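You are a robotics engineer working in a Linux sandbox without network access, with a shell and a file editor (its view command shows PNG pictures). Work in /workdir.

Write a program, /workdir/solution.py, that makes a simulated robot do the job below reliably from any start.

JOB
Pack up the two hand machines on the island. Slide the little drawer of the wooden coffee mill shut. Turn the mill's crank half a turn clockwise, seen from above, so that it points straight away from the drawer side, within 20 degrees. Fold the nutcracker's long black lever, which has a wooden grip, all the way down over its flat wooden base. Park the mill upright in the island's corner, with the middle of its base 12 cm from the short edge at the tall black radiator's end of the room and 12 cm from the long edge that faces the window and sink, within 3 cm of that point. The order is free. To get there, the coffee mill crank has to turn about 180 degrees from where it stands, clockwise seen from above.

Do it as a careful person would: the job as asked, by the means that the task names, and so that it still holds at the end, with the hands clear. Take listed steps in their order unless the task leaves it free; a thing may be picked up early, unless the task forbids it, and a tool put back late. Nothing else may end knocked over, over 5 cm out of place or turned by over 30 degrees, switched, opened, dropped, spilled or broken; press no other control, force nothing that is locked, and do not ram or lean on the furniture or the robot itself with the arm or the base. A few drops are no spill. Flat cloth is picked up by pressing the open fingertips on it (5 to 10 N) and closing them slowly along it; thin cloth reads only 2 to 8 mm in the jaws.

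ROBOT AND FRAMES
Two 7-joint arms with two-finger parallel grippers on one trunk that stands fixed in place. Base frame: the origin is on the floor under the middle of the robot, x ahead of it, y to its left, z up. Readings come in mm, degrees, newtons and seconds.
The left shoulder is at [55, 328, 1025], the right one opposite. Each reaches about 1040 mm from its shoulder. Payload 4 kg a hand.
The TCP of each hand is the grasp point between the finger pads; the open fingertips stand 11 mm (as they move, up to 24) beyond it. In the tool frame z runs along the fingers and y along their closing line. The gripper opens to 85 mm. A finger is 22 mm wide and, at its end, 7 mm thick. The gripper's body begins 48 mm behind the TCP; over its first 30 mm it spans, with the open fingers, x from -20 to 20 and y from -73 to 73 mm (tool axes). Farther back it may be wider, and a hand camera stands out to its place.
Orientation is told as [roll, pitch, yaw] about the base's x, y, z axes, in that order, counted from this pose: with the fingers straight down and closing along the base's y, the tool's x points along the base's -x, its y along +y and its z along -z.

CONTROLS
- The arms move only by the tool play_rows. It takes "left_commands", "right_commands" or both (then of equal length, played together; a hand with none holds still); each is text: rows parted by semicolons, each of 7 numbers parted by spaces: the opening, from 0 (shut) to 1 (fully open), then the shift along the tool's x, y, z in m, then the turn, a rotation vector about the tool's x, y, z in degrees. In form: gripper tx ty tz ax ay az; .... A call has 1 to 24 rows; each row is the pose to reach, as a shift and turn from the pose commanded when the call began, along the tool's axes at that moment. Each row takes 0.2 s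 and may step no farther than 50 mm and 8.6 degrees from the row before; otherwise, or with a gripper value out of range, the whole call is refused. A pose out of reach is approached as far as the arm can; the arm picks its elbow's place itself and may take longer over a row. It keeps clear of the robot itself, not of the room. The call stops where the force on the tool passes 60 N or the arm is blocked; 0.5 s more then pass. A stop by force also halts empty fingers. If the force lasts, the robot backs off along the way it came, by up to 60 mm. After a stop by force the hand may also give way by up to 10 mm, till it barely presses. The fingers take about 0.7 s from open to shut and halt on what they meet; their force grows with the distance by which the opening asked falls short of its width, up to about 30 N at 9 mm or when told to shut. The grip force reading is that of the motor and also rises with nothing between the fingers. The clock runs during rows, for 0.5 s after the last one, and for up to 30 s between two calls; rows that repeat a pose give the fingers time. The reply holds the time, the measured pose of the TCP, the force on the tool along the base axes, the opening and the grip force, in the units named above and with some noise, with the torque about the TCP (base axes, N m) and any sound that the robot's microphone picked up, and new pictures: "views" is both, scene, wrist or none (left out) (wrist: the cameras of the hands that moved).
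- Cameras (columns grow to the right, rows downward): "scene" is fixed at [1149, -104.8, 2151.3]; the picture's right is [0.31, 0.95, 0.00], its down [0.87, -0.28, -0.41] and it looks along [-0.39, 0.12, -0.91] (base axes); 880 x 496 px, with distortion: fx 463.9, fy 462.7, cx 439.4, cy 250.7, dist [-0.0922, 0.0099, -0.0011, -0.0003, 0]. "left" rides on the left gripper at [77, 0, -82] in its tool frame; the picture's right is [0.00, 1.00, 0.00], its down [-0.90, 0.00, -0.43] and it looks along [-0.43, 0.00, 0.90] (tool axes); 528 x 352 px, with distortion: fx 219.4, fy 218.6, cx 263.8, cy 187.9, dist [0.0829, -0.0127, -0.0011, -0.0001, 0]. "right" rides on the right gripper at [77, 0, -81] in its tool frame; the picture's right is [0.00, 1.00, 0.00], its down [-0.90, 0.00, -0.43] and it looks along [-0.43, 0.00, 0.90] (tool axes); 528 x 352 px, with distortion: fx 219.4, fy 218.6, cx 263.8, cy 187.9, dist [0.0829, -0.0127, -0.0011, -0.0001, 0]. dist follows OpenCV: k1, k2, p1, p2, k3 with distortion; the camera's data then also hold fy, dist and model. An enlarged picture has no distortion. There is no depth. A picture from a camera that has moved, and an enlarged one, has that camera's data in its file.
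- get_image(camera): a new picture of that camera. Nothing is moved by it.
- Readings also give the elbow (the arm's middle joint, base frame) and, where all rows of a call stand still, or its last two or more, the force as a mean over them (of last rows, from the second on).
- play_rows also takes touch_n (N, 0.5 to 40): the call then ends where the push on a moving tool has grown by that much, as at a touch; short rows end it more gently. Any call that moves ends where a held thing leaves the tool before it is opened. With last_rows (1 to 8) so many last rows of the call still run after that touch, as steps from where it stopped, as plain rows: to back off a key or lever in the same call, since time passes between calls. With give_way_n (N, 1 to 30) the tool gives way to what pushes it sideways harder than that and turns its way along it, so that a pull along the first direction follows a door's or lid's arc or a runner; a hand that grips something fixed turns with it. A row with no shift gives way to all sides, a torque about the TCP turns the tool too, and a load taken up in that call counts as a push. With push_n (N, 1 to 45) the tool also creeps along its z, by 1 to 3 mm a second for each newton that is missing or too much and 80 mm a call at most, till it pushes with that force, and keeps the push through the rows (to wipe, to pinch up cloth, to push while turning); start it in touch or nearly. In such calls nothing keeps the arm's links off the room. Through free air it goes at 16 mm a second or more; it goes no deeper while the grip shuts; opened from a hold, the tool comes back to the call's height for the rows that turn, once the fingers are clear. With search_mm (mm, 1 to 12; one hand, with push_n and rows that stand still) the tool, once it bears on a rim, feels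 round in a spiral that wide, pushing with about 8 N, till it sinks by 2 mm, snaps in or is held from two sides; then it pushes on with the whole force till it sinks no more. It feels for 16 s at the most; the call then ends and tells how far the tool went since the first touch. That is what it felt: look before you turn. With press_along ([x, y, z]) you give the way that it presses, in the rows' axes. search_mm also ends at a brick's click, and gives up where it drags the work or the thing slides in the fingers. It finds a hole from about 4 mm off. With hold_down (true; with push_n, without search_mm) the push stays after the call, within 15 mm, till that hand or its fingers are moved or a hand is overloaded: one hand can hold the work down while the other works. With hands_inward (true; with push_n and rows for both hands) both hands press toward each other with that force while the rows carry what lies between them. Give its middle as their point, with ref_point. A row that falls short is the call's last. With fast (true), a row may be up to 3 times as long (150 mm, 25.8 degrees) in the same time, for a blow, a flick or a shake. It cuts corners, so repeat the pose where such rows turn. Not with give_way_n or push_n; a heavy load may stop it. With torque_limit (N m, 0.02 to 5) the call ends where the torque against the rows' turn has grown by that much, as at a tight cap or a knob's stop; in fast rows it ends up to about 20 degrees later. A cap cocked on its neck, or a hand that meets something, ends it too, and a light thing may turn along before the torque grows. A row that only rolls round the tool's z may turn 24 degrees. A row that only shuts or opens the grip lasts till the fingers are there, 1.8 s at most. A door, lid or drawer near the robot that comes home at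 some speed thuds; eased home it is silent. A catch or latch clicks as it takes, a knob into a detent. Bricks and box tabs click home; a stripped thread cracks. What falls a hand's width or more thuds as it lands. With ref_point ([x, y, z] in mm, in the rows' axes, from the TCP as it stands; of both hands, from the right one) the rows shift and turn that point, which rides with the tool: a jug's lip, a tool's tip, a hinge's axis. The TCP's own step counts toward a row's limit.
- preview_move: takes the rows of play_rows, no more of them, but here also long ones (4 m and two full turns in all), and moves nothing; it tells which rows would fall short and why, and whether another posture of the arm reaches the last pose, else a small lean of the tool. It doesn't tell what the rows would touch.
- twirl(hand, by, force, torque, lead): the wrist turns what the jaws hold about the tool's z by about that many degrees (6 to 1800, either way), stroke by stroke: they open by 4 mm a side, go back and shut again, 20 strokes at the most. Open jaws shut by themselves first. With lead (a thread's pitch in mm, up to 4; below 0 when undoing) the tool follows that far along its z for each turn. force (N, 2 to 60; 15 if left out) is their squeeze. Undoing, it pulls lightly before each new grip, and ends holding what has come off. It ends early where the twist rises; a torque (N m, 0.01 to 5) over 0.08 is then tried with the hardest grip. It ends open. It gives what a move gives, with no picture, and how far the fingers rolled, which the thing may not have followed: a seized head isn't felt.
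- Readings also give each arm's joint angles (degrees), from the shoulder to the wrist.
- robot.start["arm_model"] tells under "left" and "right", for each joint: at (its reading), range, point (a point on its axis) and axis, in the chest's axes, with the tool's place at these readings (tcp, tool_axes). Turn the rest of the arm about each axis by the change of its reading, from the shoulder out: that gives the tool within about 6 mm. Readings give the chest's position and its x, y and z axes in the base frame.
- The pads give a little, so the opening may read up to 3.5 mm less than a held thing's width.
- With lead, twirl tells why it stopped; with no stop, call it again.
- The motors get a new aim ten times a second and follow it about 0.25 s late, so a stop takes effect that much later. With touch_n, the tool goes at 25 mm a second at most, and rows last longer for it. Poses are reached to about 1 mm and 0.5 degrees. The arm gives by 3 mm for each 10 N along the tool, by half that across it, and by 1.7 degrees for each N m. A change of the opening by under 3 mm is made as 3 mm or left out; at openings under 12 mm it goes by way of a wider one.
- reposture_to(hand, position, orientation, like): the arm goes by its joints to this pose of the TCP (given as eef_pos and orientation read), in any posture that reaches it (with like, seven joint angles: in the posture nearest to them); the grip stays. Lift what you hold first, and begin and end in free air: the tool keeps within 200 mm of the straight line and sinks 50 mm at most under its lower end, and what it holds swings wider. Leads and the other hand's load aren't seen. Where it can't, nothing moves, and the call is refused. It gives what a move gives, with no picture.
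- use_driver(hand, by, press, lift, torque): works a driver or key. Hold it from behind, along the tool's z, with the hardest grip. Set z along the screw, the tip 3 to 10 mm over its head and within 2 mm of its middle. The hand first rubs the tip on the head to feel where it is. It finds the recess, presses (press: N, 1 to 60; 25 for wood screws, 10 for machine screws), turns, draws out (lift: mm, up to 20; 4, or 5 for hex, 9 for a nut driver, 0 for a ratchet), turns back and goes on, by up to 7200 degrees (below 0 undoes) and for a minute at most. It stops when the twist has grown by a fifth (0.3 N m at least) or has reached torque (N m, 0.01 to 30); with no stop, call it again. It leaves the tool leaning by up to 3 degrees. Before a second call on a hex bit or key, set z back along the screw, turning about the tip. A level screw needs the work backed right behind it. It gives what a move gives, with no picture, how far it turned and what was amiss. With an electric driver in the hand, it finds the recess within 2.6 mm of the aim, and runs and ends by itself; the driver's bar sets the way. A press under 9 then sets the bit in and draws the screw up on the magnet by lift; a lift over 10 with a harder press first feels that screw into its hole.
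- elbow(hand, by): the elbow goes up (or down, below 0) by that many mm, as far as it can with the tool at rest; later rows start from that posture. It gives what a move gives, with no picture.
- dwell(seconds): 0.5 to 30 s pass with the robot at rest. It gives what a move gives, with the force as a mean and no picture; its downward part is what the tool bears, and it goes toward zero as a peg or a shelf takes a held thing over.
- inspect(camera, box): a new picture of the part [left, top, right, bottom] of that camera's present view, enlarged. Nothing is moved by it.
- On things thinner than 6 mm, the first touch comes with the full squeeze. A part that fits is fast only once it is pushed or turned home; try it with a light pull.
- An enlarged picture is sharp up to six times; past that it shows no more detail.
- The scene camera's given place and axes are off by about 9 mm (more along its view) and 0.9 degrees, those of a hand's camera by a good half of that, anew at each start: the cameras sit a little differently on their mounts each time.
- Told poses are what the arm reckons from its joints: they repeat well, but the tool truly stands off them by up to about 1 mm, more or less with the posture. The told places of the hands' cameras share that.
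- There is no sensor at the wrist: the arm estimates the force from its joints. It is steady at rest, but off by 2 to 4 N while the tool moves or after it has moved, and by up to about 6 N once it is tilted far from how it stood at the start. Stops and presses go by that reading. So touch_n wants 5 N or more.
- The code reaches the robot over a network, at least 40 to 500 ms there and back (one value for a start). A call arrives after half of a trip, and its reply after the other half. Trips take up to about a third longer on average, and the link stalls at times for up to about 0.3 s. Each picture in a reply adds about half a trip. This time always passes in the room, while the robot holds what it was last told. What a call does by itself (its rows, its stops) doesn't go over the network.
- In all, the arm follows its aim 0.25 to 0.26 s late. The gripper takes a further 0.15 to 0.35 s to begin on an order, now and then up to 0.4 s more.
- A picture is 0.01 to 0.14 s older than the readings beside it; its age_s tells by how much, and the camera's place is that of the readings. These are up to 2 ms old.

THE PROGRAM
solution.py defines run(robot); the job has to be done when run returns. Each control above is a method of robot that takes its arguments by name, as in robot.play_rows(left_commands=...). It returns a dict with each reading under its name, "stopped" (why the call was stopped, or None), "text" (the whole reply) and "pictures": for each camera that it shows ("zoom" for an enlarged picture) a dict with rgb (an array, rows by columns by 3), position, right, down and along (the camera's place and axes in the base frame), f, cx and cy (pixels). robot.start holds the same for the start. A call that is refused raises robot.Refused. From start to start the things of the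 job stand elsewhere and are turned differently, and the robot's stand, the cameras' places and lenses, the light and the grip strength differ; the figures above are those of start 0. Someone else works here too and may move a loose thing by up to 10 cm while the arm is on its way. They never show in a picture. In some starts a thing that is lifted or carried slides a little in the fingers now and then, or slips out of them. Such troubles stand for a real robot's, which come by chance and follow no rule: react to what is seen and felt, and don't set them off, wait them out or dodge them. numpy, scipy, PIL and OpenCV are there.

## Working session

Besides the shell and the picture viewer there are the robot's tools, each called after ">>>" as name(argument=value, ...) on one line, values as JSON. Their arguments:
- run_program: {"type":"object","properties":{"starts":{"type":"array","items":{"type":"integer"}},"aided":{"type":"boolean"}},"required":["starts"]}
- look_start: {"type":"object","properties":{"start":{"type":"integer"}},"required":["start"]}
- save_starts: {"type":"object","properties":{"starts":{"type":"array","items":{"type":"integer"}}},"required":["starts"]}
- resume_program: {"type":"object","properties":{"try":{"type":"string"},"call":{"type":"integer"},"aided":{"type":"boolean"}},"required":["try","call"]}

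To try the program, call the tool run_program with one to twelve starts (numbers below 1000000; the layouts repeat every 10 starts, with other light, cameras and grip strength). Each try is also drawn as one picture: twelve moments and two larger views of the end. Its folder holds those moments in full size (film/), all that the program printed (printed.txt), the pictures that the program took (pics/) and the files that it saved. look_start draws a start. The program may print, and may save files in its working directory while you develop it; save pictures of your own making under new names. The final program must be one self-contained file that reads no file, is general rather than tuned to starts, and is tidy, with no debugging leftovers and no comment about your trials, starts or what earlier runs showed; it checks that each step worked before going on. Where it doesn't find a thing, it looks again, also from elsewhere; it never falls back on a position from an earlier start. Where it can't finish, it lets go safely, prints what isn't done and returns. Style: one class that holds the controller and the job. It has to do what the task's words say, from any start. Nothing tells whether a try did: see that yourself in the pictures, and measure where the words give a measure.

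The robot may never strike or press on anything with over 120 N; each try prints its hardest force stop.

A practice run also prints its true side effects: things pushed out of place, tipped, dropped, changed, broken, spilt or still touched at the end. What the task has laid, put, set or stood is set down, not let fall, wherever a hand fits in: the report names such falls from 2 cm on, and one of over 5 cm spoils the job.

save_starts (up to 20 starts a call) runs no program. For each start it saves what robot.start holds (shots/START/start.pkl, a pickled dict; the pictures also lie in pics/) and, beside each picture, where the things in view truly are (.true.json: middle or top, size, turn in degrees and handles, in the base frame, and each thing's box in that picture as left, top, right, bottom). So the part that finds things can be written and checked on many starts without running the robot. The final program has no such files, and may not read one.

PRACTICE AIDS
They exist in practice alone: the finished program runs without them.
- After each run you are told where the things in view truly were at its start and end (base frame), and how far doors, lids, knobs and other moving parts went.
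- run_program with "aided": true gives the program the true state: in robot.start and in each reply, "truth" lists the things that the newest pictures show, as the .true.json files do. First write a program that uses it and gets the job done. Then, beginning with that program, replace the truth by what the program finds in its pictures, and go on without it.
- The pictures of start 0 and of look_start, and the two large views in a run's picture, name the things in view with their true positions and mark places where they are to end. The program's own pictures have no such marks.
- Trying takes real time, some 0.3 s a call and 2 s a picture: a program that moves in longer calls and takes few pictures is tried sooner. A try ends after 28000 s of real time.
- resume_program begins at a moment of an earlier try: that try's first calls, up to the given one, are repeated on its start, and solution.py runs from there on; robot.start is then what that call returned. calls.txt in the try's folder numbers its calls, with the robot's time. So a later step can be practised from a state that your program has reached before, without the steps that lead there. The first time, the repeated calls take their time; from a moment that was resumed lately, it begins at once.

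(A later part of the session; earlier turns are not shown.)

```bash
cd /workdir; cat dev/p1_head.py dev/p2_vision.py
```

```text
"""Packs up the coffee mill and the nutcracker on the kitchen island.

Solid models of the island and of both machines are matched to the pictures. One
Kalman filter holds their places together with the mounting errors of the cameras.
Every step is planned from that estimate, looked at again from close by, done with
a force guard, and then measured. Lengths are in mm, angles in degrees.
"""
from collections import Counter
from functools import cache
from itertools import islice, pairwise, product
from types import SimpleNamespace

import cv2
import numpy as np
from scipy.spatial import ConvexHull
from scipy.spatial.transform import Rotation

AHEAD, ACROSS, UP = np.eye(3)
SIDE = {'left': 1, 'right': -1}
TABLE, DARK, WOOD, BRIGHT = range(4)


def unit(v):
    return v / np.linalg.norm(v, axis=-1, keepdims=True)


def heading(angle):
    """Level unit vectors at these angles from the x axis."""
    a = np.radians(angle)
    return np.stack([np.cos(a), np.sin(a), np.zeros_like(a)], -1)


def turn(axis, angle):
    """Rotation matrices about unit axes; both arguments broadcast."""
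    k = np.cross(np.eye(3), np.asarray(axis, float)[..., None, :])
    a = np.radians(angle)[..., None, None]
    return np.eye(3) + np.sin(a) * k + (1 - np.cos(a)) * (k @ k)


def apply(matrix, vector):
    return (matrix @ vector[..., None])[..., 0]


def wrap(angle):
    return (angle + 180) % 360 - 180


def solid(link, shade, corners, **shape):
    planes = np.unique(ConvexHull(corners).equations.round(5), axis=0)
    return SimpleNamespace(link=link, shade=shade, corners=corners, planes=planes, **shape)


def box(link, shade, xs, ys, zs):
    corners = np.array([[x, y, z] for x in xs for y in ys for z in zs], float)
    return solid(link, shade, corners, axis=None, middle=corners.mean(0), half=np.ptp(corners, axis=0) / 2)


def lathe(link, shade, axis, origin, *profile, floor=np.inf):
    """A body of revolution, from (distance along the axis, radius) pairs; hollow above its floor."""
    count = 32 if max(r for _, r in profile) > 20 else 16
    ring = np.roll(heading(np.arange(count) * 360.0 / count), axis + 1, axis=1)
    corners = np.vstack([ring * r + np.eye(3)[axis] * h + origin for h, r in profile])
    return solid(link, shade, corners, axis=axis, middle=np.array(origin, float), profile=np.array(profile, float), floor=floor)


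def distance(part, points):
    """Signed distance from a part's surface to points in its link's frame."""
    local = points - part.middle
    if part.axis is None:
        beyond, cavity = np.abs(local) - part.half, -np.inf
    else:
        height, (heights, radii) = local[..., part.axis], part.profile.T
        side = np.linalg.norm(np.delete(local, part.axis, -1), axis=-1) - np.interp(height, heights, radii)
        beyond = np.stack([side, np.maximum(heights[0] - height, height - heights[-1])], -1)
        cavity = np.minimum(-side - 3, height - part.floor)
    return np.maximum(np.linalg.norm(np.maximum(beyond, 0), axis=-1) + np.minimum(beyond.max(-1), 0), cavity)


# Each thing stands on the origin of its frame. The mill's x points out of its drawer side,
# the nutcracker's along its base, the island's from the parking corner toward the hob.
BODY, HOPPER, CRANK, DRAWER, LEVER = 'body', 'hopper', 'crank', 'drawer', 'lever'
MODELS = {
    'mill': [
        box(BODY, DARK, (-64.5, 64.5), (-64.5, 64.5), (0, 14)),
        box(DRAWER, WOOD, (-30, 55), (-40.5, 40.5), (14, 54)),
        box(DRAWER, WOOD, (55, 61.5), (-41.5, 41.5), (14, 56)),
        lathe(DRAWER, DARK, 0, (0, 0, 36.5), (61.5, 5), (80, 5)),
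        lathe(DRAWER, DARK, 0, (0, 0, 36.5), (80, 9), (82.5, 15), (87, 15), (90.5, 6)),
        box(BODY, WOOD, (-54.7, 54.7), (-54.7, 54.7), (14, 87.5)),
        box(HOPPER, WOOD, (-59.5, 59.5), (-59.5, 59.5), (87.5, 95.5)),
        lathe(HOPPER, DARK, 2, (0, 0, 0), (95.5, 18), (108, 30), (125, 38), (146.5, 45.5), floor=128),
        box(CRANK, DARK, (-6, 85), (-6, 6), (167, 171)),
        lathe(CRANK, BRIGHT, 2, (0, 0, 0), (171, 3), (171.5, 3)),
        lathe(CRANK, WOOD, 2, (78, 0, 0), (171, 5), (192, 5)),
        lathe(CRANK, WOOD, 2, (78, 0, 0), (192, 14), (210.5, 12), (215, 5))],
    'nutcracker': [
        box(BODY, WOOD, (-17, 272.5), (-50, 50), (0, 17)),
        box(BODY, DARK, (15.5, 20.5), (-44, 44), (17, 21)),
        box(BODY, DARK, (77.5, 82.5), (-44, 44), (17, 21)),
        box(BODY, DARK, (15.5, 82.5), (-44, -39), (17, 21)),
        box(BODY, DARK, (15.5, 82.5), (39, 44), (17, 21)),
        box(BODY, DARK, (-10, 10), (-19, -9), (17, 73)),
        box(BODY, DARK, (-10, 10), (9, 19), (17, 73)),
        lathe(LEVER, DARK, 2, (48, 0, 0), (-17.5, 14), (-5, 14)),
        box(LEVER, DARK, (-8, 175), (-8.5, 8.5), (-5, 5)),
        lathe(LEVER, WOOD, 0, (0, 0, 0), (175, 11), (264, 11))],
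    'island': [
        box(BODY, TABLE, (0, 2000), (-918, 0), (-25, 0)),
        box(BODY, DARK, (718, 1300), (-582, -55.5), (0, 6))]}
MIDDLE = {'mill': (10, 0, 100), 'nutcracker': (120, 0, 70), 'island': (500, -460, 0)}
EXTENT = {'mill': 170, 'nutcracker': 240, 'island': 800}
OBSTACLES = dict(MODELS, island=[box(BODY, TABLE, (0, 2000), (-918, 0), (-900, 0)),
                                 box(BODY, DARK, (718, 2000), (-582, -55), (0, 60))])
ISLAND_HEIGHT = 910.0
PARKING_SPOT = np.array([119.0, -119.5, 0.0])
DRAWER_KNOB = np.array([90.5, 0.0, 36.5])
LEVER_PIVOT = np.array([0.0, 0.0, 58.0])

# The estimate: each camera's shift and turn, the island's height, and for each thing x, y, yaw
# and its joints (crank clockwise from the drawer side, drawer opening; lever above level).
SLOTS = {'scene': slice(0, 6), 'left': slice(6, 12), 'right': slice(12, 18), 'top': 18,
         'mill': slice(19, 24), 'nutcracker': slice(24, 28), 'island': slice(28, 31)}
CRANK_AT, DRAWER_AT, LEVER_AT = 22, 23, 27
JOINTS = {'mill': {CRANK: (CRANK_AT, np.arange(-90, 270, 4.0)), DRAWER: (DRAWER_AT, np.arange(0, 71, 3.0))},
          'nutcracker': {LEVER: (LEVER_AT, np.arange(0, 76, 1.5))}}
UNSURE = 40.0

# The two handles: where they are gripped, which way they point, how thick they are, how far the
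# hand may lean from their axis, and the setting that the job asks for.
HANDLES = {
    CRANK: SimpleNamespace(thing='mill', index=CRANK_AT, place=np.array([78.0, 0.0, 202.0]), axis=UP,
                           width=27.0, lean=80, goal=180.0, leeway=12.0),
    LEVER: SimpleNamespace(thing='nutcracker', index=LEVER_AT, place=np.array([232.0, 0.0, 0.0]), axis=AHEAD,
                           width=23.5, lean=130, goal=0.0, leeway=2.0)}

TOOL_AT_REST = np.diag([-1.0, 1.0, -1.0])
FINGERS_DOWN = np.diag([1.0, -1.0, -1.0])
FULL_OPENING = 85.0
FINGERTIP = np.array([11.0, 0.0, 25.0])
STAND_OFF = 75.0
SAFE_HEIGHT = 240.0

# The mill is taken from the side, under the flare of its hopper, where it cannot slip through.
NECK = np.array([-2.0, 0.0, 117.0])
NECK_GRASP = turn(ACROSS, -80) @ FINGERS_DOWN
NECK_WIDTH = 78.0
LIFT = 12.0


class PackUp:
    """The controller and the job."""

    def __init__(self, robot):
        self.robot = robot
        self.reading = robot.start
        self.state = np.zeros(31)
        self.state[[SLOTS['top'], DRAWER_AT, LEVER_AT]] = ISLAND_HEIGHT, 50, 75
        spread = [7, 7, 12, 0.7, 0.7, 0.7] + [4, 4, 4, 0.4, 0.4, 0.4] * 2 + [2] + [UNSURE] * 12
        self.covariance = np.diag(np.square(spread))
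        self.known = set()
        self.setbacks = Counter()
        self.set_up_arms()

    # ---------------------------------------------------------------- models

    @staticmethod
    def frames(thing, state):
        """Rotation and origin of each link of a thing, in the base frame."""
        x, y, yaw, *joints = state[SLOTS[thing]]
        axes, origin = turn(UP, yaw), np.array([x, y, state[SLOTS['top']]])
        links = {BODY: (axes, origin)}
        if thing == 'mill':
            links[HOPPER] = axes, origin
            links[CRANK] = turn(UP, yaw - joints[0]), origin
            links[DRAWER] = axes, origin + axes[:, 0] * joints[1]
        elif thing == 'nutcracker':
            links[LEVER] = axes @ turn(-ACROSS, joints[0]), origin + LEVER_PIVOT
        return links

    def point(self, thing, local, link=BODY, state=None):
        axes, origin = self.frames(thing, self.state if state is None else state)[link]
        return origin + np.asarray(local, float) @ axes.T

    def inland(self, points):
        """How far inside the island's edges these points lie, seen from above."""
        axes, origin = self.frames('island', self.state)[BODY]
        slab = MODELS['island'][0]
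        return np.min((slab.half - np.abs((points - origin) @ axes - slab.middle))[..., :2], -1)

    @staticmethod
    def altered(state, index, value):
        state = state.copy()
        state[index] = value
        return state

    def loosen(self, thing, spread):
        """Admits that a thing may have moved by about this much."""
        index = np.arange(len(self.state))[SLOTS[thing]]
        self.covariance[index, index] += np.square(spread)

    # ---------------------------------------------------------------- pictures

    @staticmethod
    def pixels(picture, points):
        """Where points of the base frame lie in a picture, and whether they do."""
        local = (points - picture['position']) @ np.array([picture[k] for k in ('right', 'down', 'along')]).T
        depth = np.maximum(local[..., 2], 1e-3)
        x, y = np.clip(local[..., 0] / depth, -1.6, 1.6), np.clip(local[..., 1] / depth, -1.6, 1.6)
        k1, k2, p1, p2, k3 = picture.get('dist', np.zeros(5))
        r2 = x * x + y * y
        gain = 1 + r2 * (k1 + r2 * (k2 + r2 * k3))
        column = picture['cx'] + picture['f'] * (x * gain + 2 * p1 * x * y + p2 * (r2 + 2 * x * x))
        row = picture['cy'] + picture.get('fy', picture['f']) * (y * gain + 2 * p2 * x * y + p1 * (r2 + 2 * y * y))
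        height, width = picture['rgb'].shape[:2]
        inside = (local[..., 2] > 0) & (r2 < 2.5) & (column > 1) & (column < width - 2) & (row > 1) & (row < height - 2)
        return column.astype(np.float32), row.astype(np.float32), inside

    def make_view(self, camera, picture, target, extent, grain, plumb=False):
        """Redraws a picture round a target, grain mm to a pixel, facing it or straight down."""
        origin = np.array(picture['position'], float)
        mount = np.array([picture[k] for k in ('right', 'down', 'along')], float)
        along = -UP if plumb else unit(target - origin)
        right = unit(np.cross(mount[1], along))
        axes = np.array([right, np.cross(along, right), along])
        local = axes @ (target - origin)
        size = 12 * int(extent / grain / 6)
        view = SimpleNamespace(camera=camera, origin=origin, mount=mount, axes=axes, grain=grain, size=size,
                               f=local[2] / grain, centre=size / 2 - local[:2] / grain, range=local[2])
        grid = np.stack(np.meshgrid(np.arange(size), np.arange(size)), -1)
        column, row, inside = self.pixels(picture, origin + 100 * self.rays(view, grid)[1])
        source = picture['rgb'].astype(np.float32)
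        source = cv2.GaussianBlur(source, (0, 0), max(0.5, 0.5 * picture['f'] / view.f))
        view.rgb = cv2.remap(source, column, row, cv2.INTER_LINEAR)
        eye, rays = self.rays(view, grid[1::3, 1::3], self.state[SLOTS[camera]])
        hidden = cv2.dilate(self.behind_robot(camera, eye, rays).astype(np.uint8), np.ones((3, 3)))
        view.free = inside & (np.kron(hidden, np.ones((3, 3))) == 0)
        view.ground = eye + rays * ((self.state[SLOTS['top']] - eye[2]) / np.minimum(rays[..., 2:], -1e-3))
        self.weigh_colours(view)
        return view

    def behind_robot(self, camera, eye, rays):
        """Which of these lines of sight meet an arm, a hand or the robot's post."""
        hidden = np.zeros(rays.shape[:-1], bool)
        for centres, radii in [self.body_now(hand, camera != hand) for hand in SIDE] + [self.post]:
            offset = centres - eye
            least = np.sqrt(np.maximum(np.sum(offset ** 2, -1) - radii ** 2, 1.0))
            hidden |= np.any(rays.astype(np.float32) @ offset.T.astype(np.float32) > least, -1)
        return hidden

    def weigh_colours(self, view):
        """Tells for each pixel how dark and how wooden it is, against the island's top."""
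        usable = view.free[1::3, 1::3].copy()
        if 'island' in self.known:
            on_top = usable & (self.inland(view.ground) > 15)
            usable = on_top if on_top.sum() > 200 else usable
        samples = view.rgb[1::3, 1::3][usable] if usable.any() else np.ones((1, 3))
        samples = samples[samples.sum(1) >= np.percentile(samples.sum(1), 45)]
        blueness = samples[:, 2] / (samples.sum(1) + 1)
        top = np.median(samples[blueness >= np.percentile(blueness, 30)], 0) + 1
        red, green, blue = np.moveaxis(view.rgb / top, -1, 0).astype(np.float32)
        view.light = (red + green + blue) / 3
        view.warm = cv2.GaussianBlur(np.log((red + green + 0.16) / (2 * blue + 0.16)), (0, 0), 0.7)
        ruddy = cv2.GaussianBlur(np.log((red + 0.08) / (green + 0.08)), (0, 0), 0.7)
        view.pink = ruddy - 0.6 * view.warm
        pale = np.minimum((-view.pink - 0.03) / 0.025, np.minimum(view.warm / 0.05, (view.light - 0.5) / 0.2))
        wood = np.clip(np.maximum((view.warm - 0.15) / 0.1, pale), -0.7, 1) - np.clip((ruddy - 0.45) / 0.1, 0, 1.7)
        dark = np.clip((0.45 - view.light) / 0.2, -1, 1) - 0.7 * np.clip(wood, 0, 1)
        view.votes = np.dstack([dark, wood, -0.7 * np.clip(np.maximum(dark, wood), 0, 1)]) * view.free[..., None]

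    @staticmethod
    def eye(view, error):
        """The view's place and axes, given a mounting error of its camera."""
        if error is None:
            return view.origin, view.axes
        twist = Rotation.from_rotvec(error[3:] @ view.mount, degrees=True).as_matrix()
        return view.origin + error[:3] @ view.mount, view.axes @ twist.T

    def rays(self, view, spots, error=None):
        origin, axes = self.eye(view, error)
        return origin, unit(((spots - view.centre) / view.f) @ axes[:2] + axes[2])

    def projector(self, view, error):
        origin, axes = self.eye(view, error)

        def project(points):
            local = (points - origin) @ axes.T
            return view.centre + view.f * local[..., :2] / np.maximum(local[..., 2:], 10.0)
        return project

    # ---------------------------------------------------------------- coarse matching

    def silhouette(self, view, thing, state, shrink):
        """Draws where a thing would be dark, wooden and bordered by bare top."""
        project, links = self.projector(view, state[SLOTS[view.camera]]), self.frames(thing, state)
        size = view.size // shrink
        shades = np.zeros((size, size), np.uint8)
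        for part in MODELS[thing]:
            axes, origin = links[part.link]
            spots = (project(part.corners @ axes.T + origin) + 0.5) / shrink - 0.5
            cv2.fillConvexPoly(shades, cv2.convexHull((spots * 8).astype(np.int32)), part.shade, shift=3)
< truncated lines 301-346 >
...copy()
                    trial[index] = value
                    if quarter:
                        trial[[SLOTS[thing].start + 2, CRANK_AT]] += quarter
                    change = min(abs(wrap(value - self.state[index])) / 15, 1.0) + abs(quarter) / 90
                    trials.append(trial)
                    scores.append(np.sum(self.silhouette(view, thing, trial, 2)[..., :2] * votes[..., :2]) - habit * change)
            return trials[int(np.argmax(scores))]

        if thing == 'nutcracker':
            return best(state, LEVER_AT, np.arange(0, 78, 3.0))
        state = best(state, CRANK_AT, state[CRANK_AT] + np.arange(0, 360, 5.0))
        state = best(state, DRAWER_AT, np.arange(0, 71, 5.0), (0, 90, -90, 180))
        state[CRANK_AT] = wrap(state[CRANK_AT] - 90) + 90
        return state

    # ---------------------------------------------------------------- fine matching

    def shade_seen(self, view, thing, state, spots):
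        """The shade of the model's nearest part at these spots of a view, or -1."""
        eye, rays = self.rays(view, spots, state[SLOTS[view.camera]])
        links = self.frames(thing, state)
        nearest, shade = np.full(len(spots), np.inf), np.full(len(spots), -1)
        for part in MODELS[thing]:
            axes, origin = links[part.link]
            slope = rays @ axes @ part.planes[:, :3].T
            height = part.planes[:, :3] @ ((eye - origin) @ axes) + part.planes[:, 3]
            reach = -height / np.where(np.abs(slope) < 1e-9, 1e-9, slope)
            enter, leave = np.where(slope < 0, reach, 0).max(1), np.where(slope >= 0, reach, np.inf).min(1)
            hit = (enter < leave) & (enter < nearest)
            nearest[hit], shade[hit] = enter[hit], part.shade
        return shade

    def outline(self, view, thing, state, link=None):
        """Points on the model's edges that part two shades and are in plain sight."""
        project, links = self.projector(view, state[SLOTS[view.camera]]), self.frames(thing, state)
        rows = []
        for number, part in enumerate(MODELS[thing]):
            if link not in (None, part.link):
                continue
            axes, origin = links[part.link]
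            spots = project(part.corners @ axes.T + origin)
            ring = cv2.convexHull(spots.astype(np.float32), returnPoints=False).ravel()
            ring = np.append(ring, ring[0])
            sides = np.diff(spots[ring], axis=0)
            run = np.append(0, np.cumsum(np.linalg.norm(sides, axis=1)))
            marks = np.arange(1.5, run[-1], max(3.0, run[-1] / 600))
            local = np.stack([np.interp(marks, run, part.corners[ring, k]) for k in range(3)], -1)
            tangent = unit(sides[np.searchsorted(run, marks) - 1])
            rows.append(np.column_stack([local, project(local @ axes.T + origin), tangent[:, 1], -tangent[:, 0],
                                         np.full(len(marks), number)]))
        rows = np.vstack(rows)
        rows = rows[np.all((rows[:, 3:5] > 4) & (rows[:, 3:5] < view.size - 5), 1)]
        spots, normals, parts = rows[:, 3:5], rows[:, 5:7], rows[:, 7].astype(int)
        inner = np.array([part.shade for part in MODELS[thing]])[parts]
        outer = self.shade_seen(view, thing, state, spots + 0.5 * normals)
        keep = (self.shade_seen(view, thing, state, spots - 0.5 * normals) == inner) & (outer != inner)
        keep &= self.shade_seen(view, thing, state, spots + 2 * normals) == outer
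        for step in (-3, 3):
            column, row = np.round(spots + step * normals).astype(int).T
            keep &= view.free[row, column]
        return SimpleNamespace(local=rows[keep, :3], spots=spots[keep], normals=normals[keep], inner=inner[keep],
                               outer=outer[keep], links=np.array([part.link for part in MODELS[thing]])[parts[keep]])

    @staticmethod
    def find_edges(view, outline, span):
        """For each outline point, how far out the matching edge lies, and how strong it is."""
        if not len(outline.spots):
            return np.zeros(0), np.zeros(0)
        steps = np.arange(-span - 1, span + 1.1, 0.5)
        grid = (outline.spots[:, None] + steps[:, None] * outline.normals[:, None]).astype(np.float32)

        def slope(image):
            profile = cv2.remap(image, grid, None, cv2.INTER_LINEAR, borderMode=cv2.BORDER_REPLICATE)
            return (profile[:, 4:] - profile[:, :-4]) / 2

        light, warm = slope(np.sqrt(view.light + 0.1)) / 0.025, slope(view.warm - view.pink) / 0.018
        inner, outer = outline.inner[:, None], outline.outer[:, None]
        strength = np.select([inner == DARK, outer == DARK, inner == WOOD],
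                             [light, -light, np.where(warm < -0.5, np.hypot(warm, light), 0)],
                             np.hypot(light, slope(view.pink) / 0.005))
        steps = steps[2:-2]
        peak = np.clip(np.argmax(strength * (1 - 0.4 * (steps / span) ** 2), 1), 1, len(steps) - 2)
        before, at, after = (strength[np.arange(len(peak)), peak + k] for k in (-1, 0, 1))
        return steps[peak] + 0.5 * np.clip((after - before) / np.maximum(2 * (2 * at - before - after), 1e-6), -1, 1), at

    def fit(self, view, thing, state):
        """Pulls the model onto the picture's edges; gives the state and what the picture says of it."""
        state, start = state.copy(), state.copy()
        own, lens = (np.arange(len(state))[SLOTS[name]] for name in (thing, view.camera))
        free = np.concatenate([own, lens])
        hold = np.concatenate([np.full(len(own), 12.0), np.sqrt(np.diag(self.covariance)[lens]) + [1, 1, 1, 0.1, 0.1, 0.1]])
        for span in (9, 7, 5, 4, 3, 3):
            outline = self.outline(view, thing, state)
            if len(outline.spots) < 40:
                return None
            offsets, strength = self.find_edges(view, outline, span)

            def across(trial):
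                points = np.zeros_like(outline.local)
                for link, (axes, origin) in self.frames(thing, trial).items():
                    points[outline.links == link] = outline.local[outline.links == link] @ axes.T + origin
                spots = self.projector(view, trial[SLOTS[view.camera]])(points)
                return np.sum((spots - outline.spots) * outline.normals, 1)

            slopes = np.zeros((len(offsets), len(state)))
            for index in [*free, SLOTS['top']]:
                slopes[:, index] = across(state + 0.05 * np.eye(len(state))[index]) / 0.05
            step = np.zeros(len(state))
            for _ in range(6):
                misfit = offsets - slopes @ step
                weights = np.clip(strength - 0.7, 0, 1) / (1 + (3.5 * misfit / span) ** 2) ** 2 / 2.5 ** 2
                weighted = slopes[:, free].T * weights
                step[free] = np.linalg.solve(weighted @ slopes[:, free] + np.diag(hold ** -2),
                                             weighted @ offsets + (start - state)[free] * hold ** -2)
            state += step
        agrees = (strength > 1) & (np.abs(misfit) < 1.5)
        return SimpleNamespace(state=state, view=view, information=(slopes.T * weights) @ slopes,
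                               pull=slopes.T @ (weights * misfit), share=agrees.mean(), count=agrees.sum(), merit=np.sum(agrees - 0.6),
                               agrees={link: agrees[outline.links == link] for link in self.frames(thing, state)})

    def recheck_joints(self, thing, fit):
        """Where a moving part misses its edges, finds the setting that meets most of them."""
        for link, (index, settings) in JOINTS[thing].items():
            if np.sum(fit.agrees[link] - 0.7) < -2:
                trials = np.repeat([fit.state], len(settings), 0)
                trials[:, index] = settings
                scores = []
                for trial in trials:
                    offsets, strength = self.find_edges(fit.view, self.outline(fit.view, thing, trial, link), 3)
                    scores.append(np.sum(((strength > 1.3) & (np.abs(offsets) < 2)) - 0.6))
                other = self.fit(fit.view, thing, trials[int(np.argmax(scores))])
                if other and np.sum(other.agrees[link] - 0.6) > max(np.sum(fit.agrees[link] - 0.6), 0) + 2:
                    fit = other
        return fit

    def refine(self, view, thing, state):
        """Fits a thing from a rough state; gives the fit only if enough of the edges bear it out."""
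        fit = self.fit(view, thing, state)
        if fit and fit.share > 0.45:
            fit = self.recheck_joints(thing, fit)
        return fit if fit and fit.share > 0.58 and fit.count * view.grain > 130 else None

    def absorb(self, thing, fit):
        """Merges a fit into the estimate; a thing that stands elsewhere now starts afresh."""
        size, lens = len(self.state), SLOTS[fit.view.camera]
        wobble = np.diag(np.square([0.7, 0.7, 0.7 + 0.004 * fit.view.range] + [0.04 if fit.view.camera == 'scene' else 0.2] * 3))
        leak = fit.information[:, lens] @ np.linalg.inv(fit.information[lens, lens] + np.linalg.inv(wobble))
        information, pull = fit.information - leak @ fit.information[lens], fit.pull - leak @ fit.pull[lens]

        def merge(prior, covariance):
            certainty = np.linalg.inv(covariance)
            after = np.linalg.inv(certainty + information)
            step = after @ (pull + certainty @ (prior - fit.state))
            drift = fit.state + step - prior
            return drift @ certainty @ drift + step @ information @ step - 2 * pull @ step, fit.state + step, after

        own = np.arange(size)[SLOTS[thing]]
        prior, covariance = self.state.copy(), self.covariance.copy()
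        prior[own] = fit.state[own]
        covariance[own], covariance[:, own] = 0, 0
        covariance[own, own] = np.square([UNSURE] * 3 + [6.0] * (len(own) - 3))
        afresh, steady = merge(prior, covariance), merge(self.state, self.covariance)
        moved = thing not in self.known or steady[0] > afresh[0] + 30
        _, self.state, self.covariance = afresh if moved else steady
        self.known.add(thing)

    # ---------------------------------------------------------------- finding things

    def island_guesses(self, view):
        """Likely places of the island, best first: a pinkish top with a black hob in it."""
        free = cv2.erode(self.shrunk(view.free, 2), np.ones((5, 5))) > 0.99

        def rim(image, faint):
            dy, dx = np.gradient(cv2.GaussianBlur(self.shrunk(image, 2), (0, 0), 2.0))
            scale = free / (np.hypot(dx, dy) + faint)
            return -np.gradient(dx * scale, axis=1) - np.gradient(dy * scale, axis=0)

        pink = np.where((view.pink > 0.15) | (view.light < 0.15), -0.05, view.pink)
        dark = np.clip((0.4 - view.light) / 0.2, 0, 1)
        votes = np.dstack([rim(pink, 0.003), rim(dark, 0.05), self.shrunk(dark - 0.5, 2) * free])
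        votes = np.pad(votes.astype(np.float32), ((60, 60), (60, 60), (0, 0)))
        centre = np.array([700.0, -460.0, 0.0])
        grid = np.stack(np.meshgrid(np.arange(-110, 111), np.arange(-110, 111)), -1) * 10.0 @ view.axes[:2]
        guesses = []
        for yaw in np.arange(0, 360, 3.0):
            local = grid @ turn(UP, yaw) + centre
            beyond_top, beyond_hob = (np.max(np.abs(local - p.middle)[..., :2] - p.half[:2], -1) for p in MODELS['island'])
            top = np.clip(0.5 - beyond_top / 20, 0, 1) * np.clip((1650 - local[..., 0]) / 400, 0, 1)
            hob = np.clip(0.5 - beyond_hob / 20, 0, 1)
            shape = np.dstack([top, hob, 0.03 * (2 * hob - top)]).astype(np.float32)
            _, score, _, peak = cv2.minMaxLoc(cv2.matchTemplate(votes, shape, cv2.TM_CCORR))
            eye, ray = self.rays(view, (np.array(peak) + 50) * 2 + 0.5, self.state[SLOTS[view.camera]])
            corner = eye + ray * (self.state[SLOTS['top']] - eye[2]) / ray[2] - turn(UP, yaw) @ centre
            guesses.append((score, corner[0], corner[1], yaw))
        return [guess[1:] for guess in sorted(guesses, reverse=True) if np.hypot(*guess[1:3]) < 1600]

    def find_island(self, camera, picture):
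        """Finds the top by its hob and its edges; the parking corner is left of the way to the hob."""
        ahead = np.array(picture['along'])
        target = picture['position'] + ahead * (self.state[SLOTS['top']] - picture['position'][2]) / min(ahead[2], -0.3)
        view = self.make_view(camera, picture, target, 1500, 5.0, plumb=True)
        for guess in self.island_guesses(view)[:12]:
            fit = self.fit(view, 'island', self.altered(self.state, SLOTS['island'], guess))
            if fit:
                middle = self.point('island', MIDDLE['island'], state=fit.state)
                fit = self.fit(self.make_view(camera, picture, middle, EXTENT['island'], 2.5, plumb=True), 'island', fit.state)
            if fit and fit.share > 0.65 and fit.count > 250:
                return fit
        return None

    def match(self, thing, camera, picture, state, reach, all_round=False):
        """Looks for a thing within reach of where a state puts it; gives the fit if it is good."""
        middle = self.point(thing, MIDDLE[thing], state=state)
        depth = np.linalg.norm(middle - picture['position'])
        grain = max(1.0, 0.8 * depth / picture['f'])
        view = self.make_view(camera, picture, middle, EXTENT[thing] + reach, grain)
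        shrink = 3 if grain < 1.5 else 2
        unmoved = None if reach else self.refine(view, thing, state)
        if reach:
            stride = min(reach, depth / 10)
            marks = np.arange(-round(reach / stride / 2), round(reach / stride / 2) + 0.5) * 2 * stride
            yaws = np.arange(-180, 180, 10.0) if all_round else np.arange(-30, 31, 10.0)
            state = self.search(view, thing, state, [(a, b) for a in marks for b in marks], stride, yaws, 2 * shrink)
        for _ in range(2):
            state = self.search(view, thing, state, [(0, 0)], 12, np.arange(-6, 7, 3.0), shrink)
            state = self.read_joints(view, thing, state)
        fit = self.refine(view, thing, state)
        return fit if fit and (not unmoved or fit.merit > unmoved.merit + 10) else unmoved

    def spot_anywhere(self, thing, camera, picture):
        """Searches a picture for a thing all over the island's end."""
        middle = self.point('island', (380, -460, MIDDLE[thing][2]))
        view = self.make_view(camera, picture, middle, 750, 3.0, plumb=True)
        view.votes *= np.kron(self.inland(view.ground) > -120, np.ones((3, 3)))[..., None]
        state = self.state.copy()
        state[SLOTS[thing].start:SLOTS[thing].start + 2] += (middle - self.point(thing, MIDDLE[thing]))[:2]
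        offsets = self.point('island', [(u, v, 0) for u in (130, 380, 630) for v in (-130, -350, -570, -790)]) - middle
        state = self.search(view, thing, state, offsets[:, :2], 140, np.arange(0, 360, 10.0), 2)
        return self.match(thing, camera, picture, state, 20)
```

```bash
cd /workdir; sed -n 150,202p dev/p2_vision.py; cat dev/p3_motion.py
```

```text
        for part in MODELS[thing]:
            axes, origin = links[part.link]
            spots = (project(part.corners @ axes.T + origin) + 0.5) / shrink - 0.5
            cv2.fillConvexPoly(shades, cv2.convexHull((spots * 8).astype(np.int32)), part.shade, shift=3)
        width = 2 * round(12 / view.grain / shrink) + 1
        border = cv2.dilate(shades, np.ones((width, width))).astype(bool) & (shades == 0)
        return np.dstack([shades == DARK, shades == WOOD, border]).astype(np.float32)

    @staticmethod
    def shrunk(image, shrink):
        return cv2.resize(image.astype(np.float32), None, fx=1 / shrink, fy=1 / shrink, interpolation=cv2.INTER_AREA)

    def search(self, view, thing, state, offsets, reach, yaws, shrink):
        """The best state within reach of any offset, at any of the changes of yaw."""
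        pad = int(reach / view.grain / shrink) + 1
        votes = np.pad(self.shrunk(view.votes, shrink), ((pad, pad), (pad, pad), (0, 0)))
        first, error = SLOTS[thing].start, state[SLOTS[view.camera]]
        middle = self.point(thing, MIDDLE[thing], state=state)
        best_score, best = -np.inf, state
        for offset in offsets:
            for yaw in yaws:
                trial = state.copy()
                trial[first + 2] += yaw
                trial[first:first + 2] += (middle - self.point(thing, MIDDLE[thing], state=trial))[:2] + offset
                shape = self.silhouette(view, thing, trial, shrink)
                left, top, width, height = cv2.boundingRect(shape.any(-1).astype(np.uint8))
                if width * height == 0:
                    continue
                scores = cv2.matchTemplate(votes[top:top + height + 2 * pad, left:left + width + 2 * pad],
                                           shape[top:top + height, left:left + width], cv2.TM_CCORR)
                _, score, _, peak = cv2.minMaxLoc(scores)
                if score > best_score:
                    anchor = self.point(thing, MIDDLE[thing], state=trial)
                    spot = self.projector(view, error)(anchor) + (np.array(peak) - pad) * shrink
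                    eye, ray = self.rays(view, spot, error)
                    shift = (eye + ray * (anchor[2] - eye[2]) / min(ray[2], -0.05) - anchor)[:2]
                    trial[first:first + 2] += shift * min(1.0, 1.5 * reach / (np.linalg.norm(shift) + 1e-6))
                    best_score, best = score, trial
        return best

    def read_joints(self, view, thing, state):
        """Tries all settings of a thing's joints; what is hidden keeps its setting."""
        votes = self.shrunk(view.votes, 2)
        habit = 120 / (2 * view.grain) ** 2

        def best(state, index, values, quarters=(0,)):
            trials, scores = [], []
            for quarter in quarters:
                for value in values:
                    trial = state.copy()
                    trial[index] = value
                    if quarter:
                        trial[[SLOTS[thing].start + 2, CRANK_AT]] += quarter

    # ---------------------------------------------------------------- the arms' shape

    def set_up_arms(self):
        chest = np.array(self.reading['chest position'], float)
        self.shoulder = {}
        for hand, arm in self.reading['arm_model'].items():
            joints = np.array(arm['point'], float)
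            self.shoulder[hand] = chest + [*joints[0, :2], joints[1, 2]]
            self.links = np.linalg.norm(np.diff([joints[1], joints[3], joints[5], arm['tcp']], axis=0), axis=1)
        self.post = chest + np.outer(np.arange(-150, 1000, 40), UP), np.full(29, 40.0)
        self.aim = {hand: self.pose(hand) for hand in SIDE}
        self.opening = {hand: FULL_OPENING for hand in SIDE}
        self.rest = {hand: np.array([-25.0, -20.0, 0.0, 83.0, 0.0, 110.0, 0.0]) for hand in SIDE}

    def read(self, hand, name):
        return np.array(self.reading[f'{hand}_{name}'], float)

    def pose(self, hand):
        attitude = Rotation.from_euler('xyz', self.read(hand, 'orientation'), degrees=True)
        return self.read(hand, 'eef_pos'), attitude.as_matrix() @ TOOL_AT_REST

    def forward(self, hand, joints):
        """Elbow, TCP and tool axes for joint angles."""
        side = SIDE[hand]
        axes, places = np.eye(3), [self.shoulder[hand]]
        for number, angle in enumerate(np.moveaxis(joints * [-side, 1, side, 1, side, 1, side], -1, 0)):
            axes = axes @ turn(ACROSS if number % 2 else UP, angle)
            if number % 2:
                places.append(places[-1] + axes[..., 2] * self.links[number // 2])
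        return places[1], places[3], axes * [-1, -1, 1]

    def inverse(self, hand, positions, axes):
        """Joint angles along paths of poses, with the elbow up and the wrist turning steadily."""
        upper, fore, last = self.links
        span = positions - last * axes[..., 2] - self.shoulder[hand]
        bend = np.arccos(np.clip((np.sum(span ** 2, -1) - upper ** 2 - fore ** 2) / (2 * upper * fore), -1, 1))
        lean = (np.arctan2(np.hypot(span[..., 0], span[..., 1]), span[..., 2])
                - np.arctan2(fore * np.sin(bend), upper + fore * np.cos(bend)))
        swing, lean, bend = np.degrees([np.arctan2(span[..., 1], span[..., 0]), lean, bend])
        wrist = np.swapaxes(turn(UP, swing) @ turn(ACROSS, lean + bend), -1, -2) @ axes
        twist, nod, roll = np.degrees([np.arctan2(wrist[..., 1, 2], wrist[..., 0, 2]),
                                       np.arccos(np.clip(wrist[..., 2, 2], -1, 1)),
                                       np.arctan2(-wrist[..., 2, 1], wrist[..., 2, 0])])
        steady = np.unwrap(wrap(2 * twist) / 2, period=180)
        steady = np.array([steady, steady - np.copysign(180, steady[..., :1])])
        flipped = np.abs(wrap(steady - twist)) > 90
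        roll = np.unwrap(wrap(roll + 180 * flipped), period=360)
        side = SIDE[hand]
        joints = np.stack(np.broadcast_arrays(-side * swing, lean, 0, bend, side * steady,
                                              np.where(flipped, -nod, nod), side * roll), -1)
        ease = np.minimum.accumulate(self.ease(joints), -1)
        plain, crossed = ease.clip(0).mean(-1) + (ease[..., -1] > 0)
        return np.where((crossed > plain + 0.1)[..., None, None], joints[1], joints[0])

    @staticmethod
    def ease(joints):
        """For each pose of a path: 1 where the arm is at ease, below 0 where it cannot go."""
        room = np.minimum(joints - [-110, -32, -175, 17, -150, -112, -168], [110, 110, 175, 136, 150, 112, 168] - joints)
        ease = np.min(np.minimum(room / [20, 15, 20, 25, 30, 15, 30], 1), -1)
        jump = np.abs(np.diff(joints, axis=-2, prepend=joints[..., :1, :])).max(-1)
        awkward = np.minimum(np.abs(joints[..., 5]) / 25, np.abs(joints[..., 1]) / 12)
        return np.minimum(np.minimum(ease, 0.4 + 0.6 * awkward), (40 - jump) / 20)

    @staticmethod
    def hand_balls(gap, with_camera=True):
        """Balls (x, y, z, radius) that fill the hand, in the tool frame."""
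        rise = np.sqrt(57.15 ** 2 - (gap / 2 - 4.9) ** 2) - 43
        inner, outer, knuckle = (gap / 2 + 8, rise - 34), (gap / 2 + 25, rise - 40), (60, -63 - 0.28 * gap)
        rods = [(x, (gap / 2 + 3.5, rise + 7.5), (gap / 2 + 3.5, rise - 24), 4, 6) for x in (-7.5, 0, 7.5)]
        rods += [(x, (gap / 2 + 10, rise - 10), inner, 6, 3) for x in (-4, 4)]
        rods += [(x, inner, (13, -77), 8, 5) for x in (-12, 12)]
        rods += [(0, inner, outer, 11, 2)] + [(x, outer, knuckle, 9, 4) for x in (-5, 5)]
        balls = [(x, side * y, z, radius) for x, start, end, radius, count in rods
                 for y, z in np.linspace(start, end, count) for side in (-1, 1)]
        balls += [(0, y, -82, 22) for y in (-45, -22, 0, 22, 45)] + [(0, 0, -112, 42)]
        balls += [(-44, y, z, 16) for y in (-8, 8) for z in (-90, -106)]
        if with_camera:
            balls += [(0, 0, z, 47) for z in (-150, -190, -230, -270, -310)]
            balls += [(80, y, -97, 30) for y in (-12, 12)] + [(55, 0, -130, 30)]
        return np.array(balls, float)

    def hang(self, axes, gap):
        """How far the hand's lowest point lies below the TCP."""
        balls = self.hand_balls(gap)
        return np.max(balls[:, 3] - axes[..., 2, :] @ balls[:, :3].T, -1)

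    def safe_height(self, axes):
        """The TCP's height at which the open hand passes over the mill."""
        return self.state[SLOTS['top']] + SAFE_HEIGHT + self.hang(axes, FULL_OPENING)

    def body(self, hand, elbow, position, axes, gap, with_camera=True):
        """Centres and radii of balls that fill an arm and its hand, for any number of poses."""
        balls = self.hand_balls(gap, with_camera)
        wrist = position - self.links[2] * axes[..., 2]
        upper, fore = np.linspace(0, 1, 8)[:, None], np.linspace(0, 1, 7)[1:-1, None]
        centres = [position[..., None, :] + balls[:, :3] @ np.swapaxes(axes, -1, -2),
                   self.shoulder[hand] * (1 - upper) + elbow[..., None, :] * upper,
                   elbow[..., None, :] * (1 - fore) + wrist[..., None, :] * fore]
        return np.concatenate(centres, -2), np.append(balls[:, 3], np.full(13, 58.0))

    def body_now(self, hand, with_camera=True):
        gap = np.clip(self.read(hand, 'finger_gap'), 0, FULL_OPENING)
        return self.body(hand, self.read(hand, 'elbow'), *self.pose(hand), gap, with_camera)

    def gaps(self, points, state, spare=()):
        """Distance of points from the island and the machines, less the spared things and links."""
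        nearest = np.full(points.shape[:-1], 150.0)
        for thing in self.known.difference(spare):
            links = self.frames(thing, state)
            near = np.linalg.norm(points - self.point(thing, MIDDLE[thing], state=state), axis=-1) < EXTENT[thing] + 200
            local = {link: (points[near] - origin) @ axes for link, (axes, origin) in links.items()}
            nearest[near] = np.min([distance(part, local[part.link]) for part in OBSTACLES[thing] if part.link not in spare], 0)\
                .clip(None, nearest[near])
        return nearest

    def clearance(self, hand, joints, gap, state, spare=()):
        """For each posture, how much room the arm has; the other arm is taken to be at rest."""
        centres, radii = self.body(hand, *self.forward(hand, joints), gap)
        room = np.min(self.gaps(centres, state, spare) - radii, -1)
        other, = set(SIDE) - {hand}
        for others, sizes in (self.body(other, *self.forward(other, self.rest[other]), FULL_OPENING), self.post):
            apart = np.linalg.norm(centres[..., radii > 20, None, :] - others[sizes > 20], axis=-1)
            room = np.minimum(room, np.min(apart - radii[radii > 20, None] - sizes[sizes > 20], (-1, -2)) - 30)
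        return room

    # ---------------------------------------------------------------- moving

    def call(self, control, **arguments):
        reply = getattr(self.robot, control)(**arguments)
        self.reading = {**self.reading, **reply}
        return reply

    def settle(self, hand):
        """Lets a free hand come to rest; later rows count from where it then stands."""
        self.call('dwell', seconds=0.5)
        self.aim[hand] = self.pose(hand)

    def rows(self, hand, poses):
        (position, axes), rows, twist = self.aim[hand], [], np.zeros(3)
        for place, attitude in poses:
            twist, before = Rotation.from_matrix(axes.T @ attitude).as_rotvec(degrees=True), twist
            if np.linalg.norm(twist - before) > 180:
                twist -= 360 * unit(twist)
            rows.append([self.opening[hand] / FULL_OPENING, *(place - position) @ axes / 1000, *twist])
        return {f'{hand}_commands': '; '.join(' '.join(f'{value:.5f}' for value in row) for row in rows)}

    def follow(self, hand, positions, axes, step=25.0, guard=None):
        """Moves through poses, step mm to a row at most; tells whether it got to the last."""
        poses = [self.aim[hand]]
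        for position, attitude in zip(positions, np.broadcast_to(axes, (len(positions), 3, 3))):
            origin, start = poses[-1]
            twist = Rotation.from_matrix(start.T @ attitude).as_rotvec()
            count = int(max(np.linalg.norm(position - origin) / step, np.degrees(np.linalg.norm(twist)) / 4)) + 1
            poses += [(origin + share * (position - origin), start @ Rotation.from_rotvec(share * twist).as_matrix())
                      for share in np.arange(1, count + 1) / count]
        for first in range(1, len(poses), 24):
            chunk = poses[first:first + 24]
            reply = self.call('play_rows', **self.rows(hand, chunk), **({'touch_n': guard} if guard else {}))
            if reply['stopped'] or 'out of reach' in reply['text']:
                self.call('dwell', seconds=0.5)
                self.aim[hand] = self.pose(hand)
                return False
            self.aim[hand] = chunk[-1]
        return True

    def reachable(self, hand, positions, axes):
        """Asks the robot whether its rows would get through these poses."""
        picks = np.unique(np.linspace(0, len(positions) - 1, 24).round().astype(int))
        reply = self.robot.preview_move(**self.rows(hand, zip(positions[picks], axes[picks])))
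        return not reply.get(f'{hand} hand would fall short')

    def grip(self, hand, opening):
        """Sets the fingers and gives the width that they reach."""
        self.opening[hand] = opening
        self.call('play_rows', **self.rows(hand, [self.aim[hand]] * 3))
        return float(self.read(hand, 'finger_gap'))

    def way_is_free(self, hand, start, goal):
        """Whether turning the joints evenly keeps the hand clear and above the mill's height."""
        joints = np.linspace(start, goal, int(np.abs(goal - start).max() / 4) + 2)
        _, positions, axes = self.forward(hand, joints)
        room = self.clearance(hand, joints, FULL_OPENING, self.state)
        height = positions[:, 2] - self.safe_height(axes)
        return room.min() > min(40, room[0] - 3, room[-1] - 3) and height.min() > min(0, height[0], height[-1]) - 12

    def route(self, hand, start, goal):
        """Postures that lead safely from one to another, by way of high ones if need be."""
        def high(joints, lift):
            position = self.forward(hand, joints)[1] - self.shoulder[hand]
            swing = np.clip(-SIDE[hand] * np.degrees(np.arctan2(position[1], position[0])), -100, 30)
            return np.array([swing, -15, 0, 72 - lift, 0, 105, joints[6]])

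        for lift in (0, 15):
            for stops in ([], [high(goal, lift)], [high(start, lift)], [high(start, lift), high(goal, lift)]):
                if all(self.way_is_free(hand, a, b) for a, b in pairwise([start, *stops, goal])):
                    return [*stops, goal]
        return None

    def travel(self, hand, goal):
        """Takes an empty hand to a posture, by its joints."""
        start = self.read(hand, 'joint angles')
        stops = self.route(hand, start, goal)
        for begin, end in pairwise([start, *(stops or [])]):
            for joints in np.linspace(begin, end, int(np.abs(end - begin)[:6].max() / 50) + 2)[1:]:
                _, position, axes = self.forward(hand, joints)
                orientation = Rotation.from_matrix(axes @ TOOL_AT_REST).as_euler('xyz', degrees=True)
                try:
                    reply = self.call('reposture_to', hand=hand, position=position.tolist(),
                                      orientation=orientation.tolist(), like=joints.tolist())
                except self.robot.Refused:
                    continue
                if reply['stopped']:
                    self.settle(hand)
                    return False
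        self.settle(hand)
        return np.linalg.norm(self.aim[hand][0] - self.forward(hand, goal)[1]) < 15

    def park(self, hand):
        """Puts an arm to rest at its side, where it is out of the way and out of the pictures."""
        if np.linalg.norm(self.pose(hand)[0] - self.forward(hand, self.rest[hand])[1]) < 15:
            return
        for _ in range(3):
            position, axes = self.aim[hand]
            rise = self.safe_height(axes) - position[2]
            if rise < 10 and self.travel(hand, self.rest[hand]):
                return
            self.follow(hand, [self.aim[hand][0] + (max(rise, 0) + 60) * UP], self.aim[hand][1], guard=20)
```

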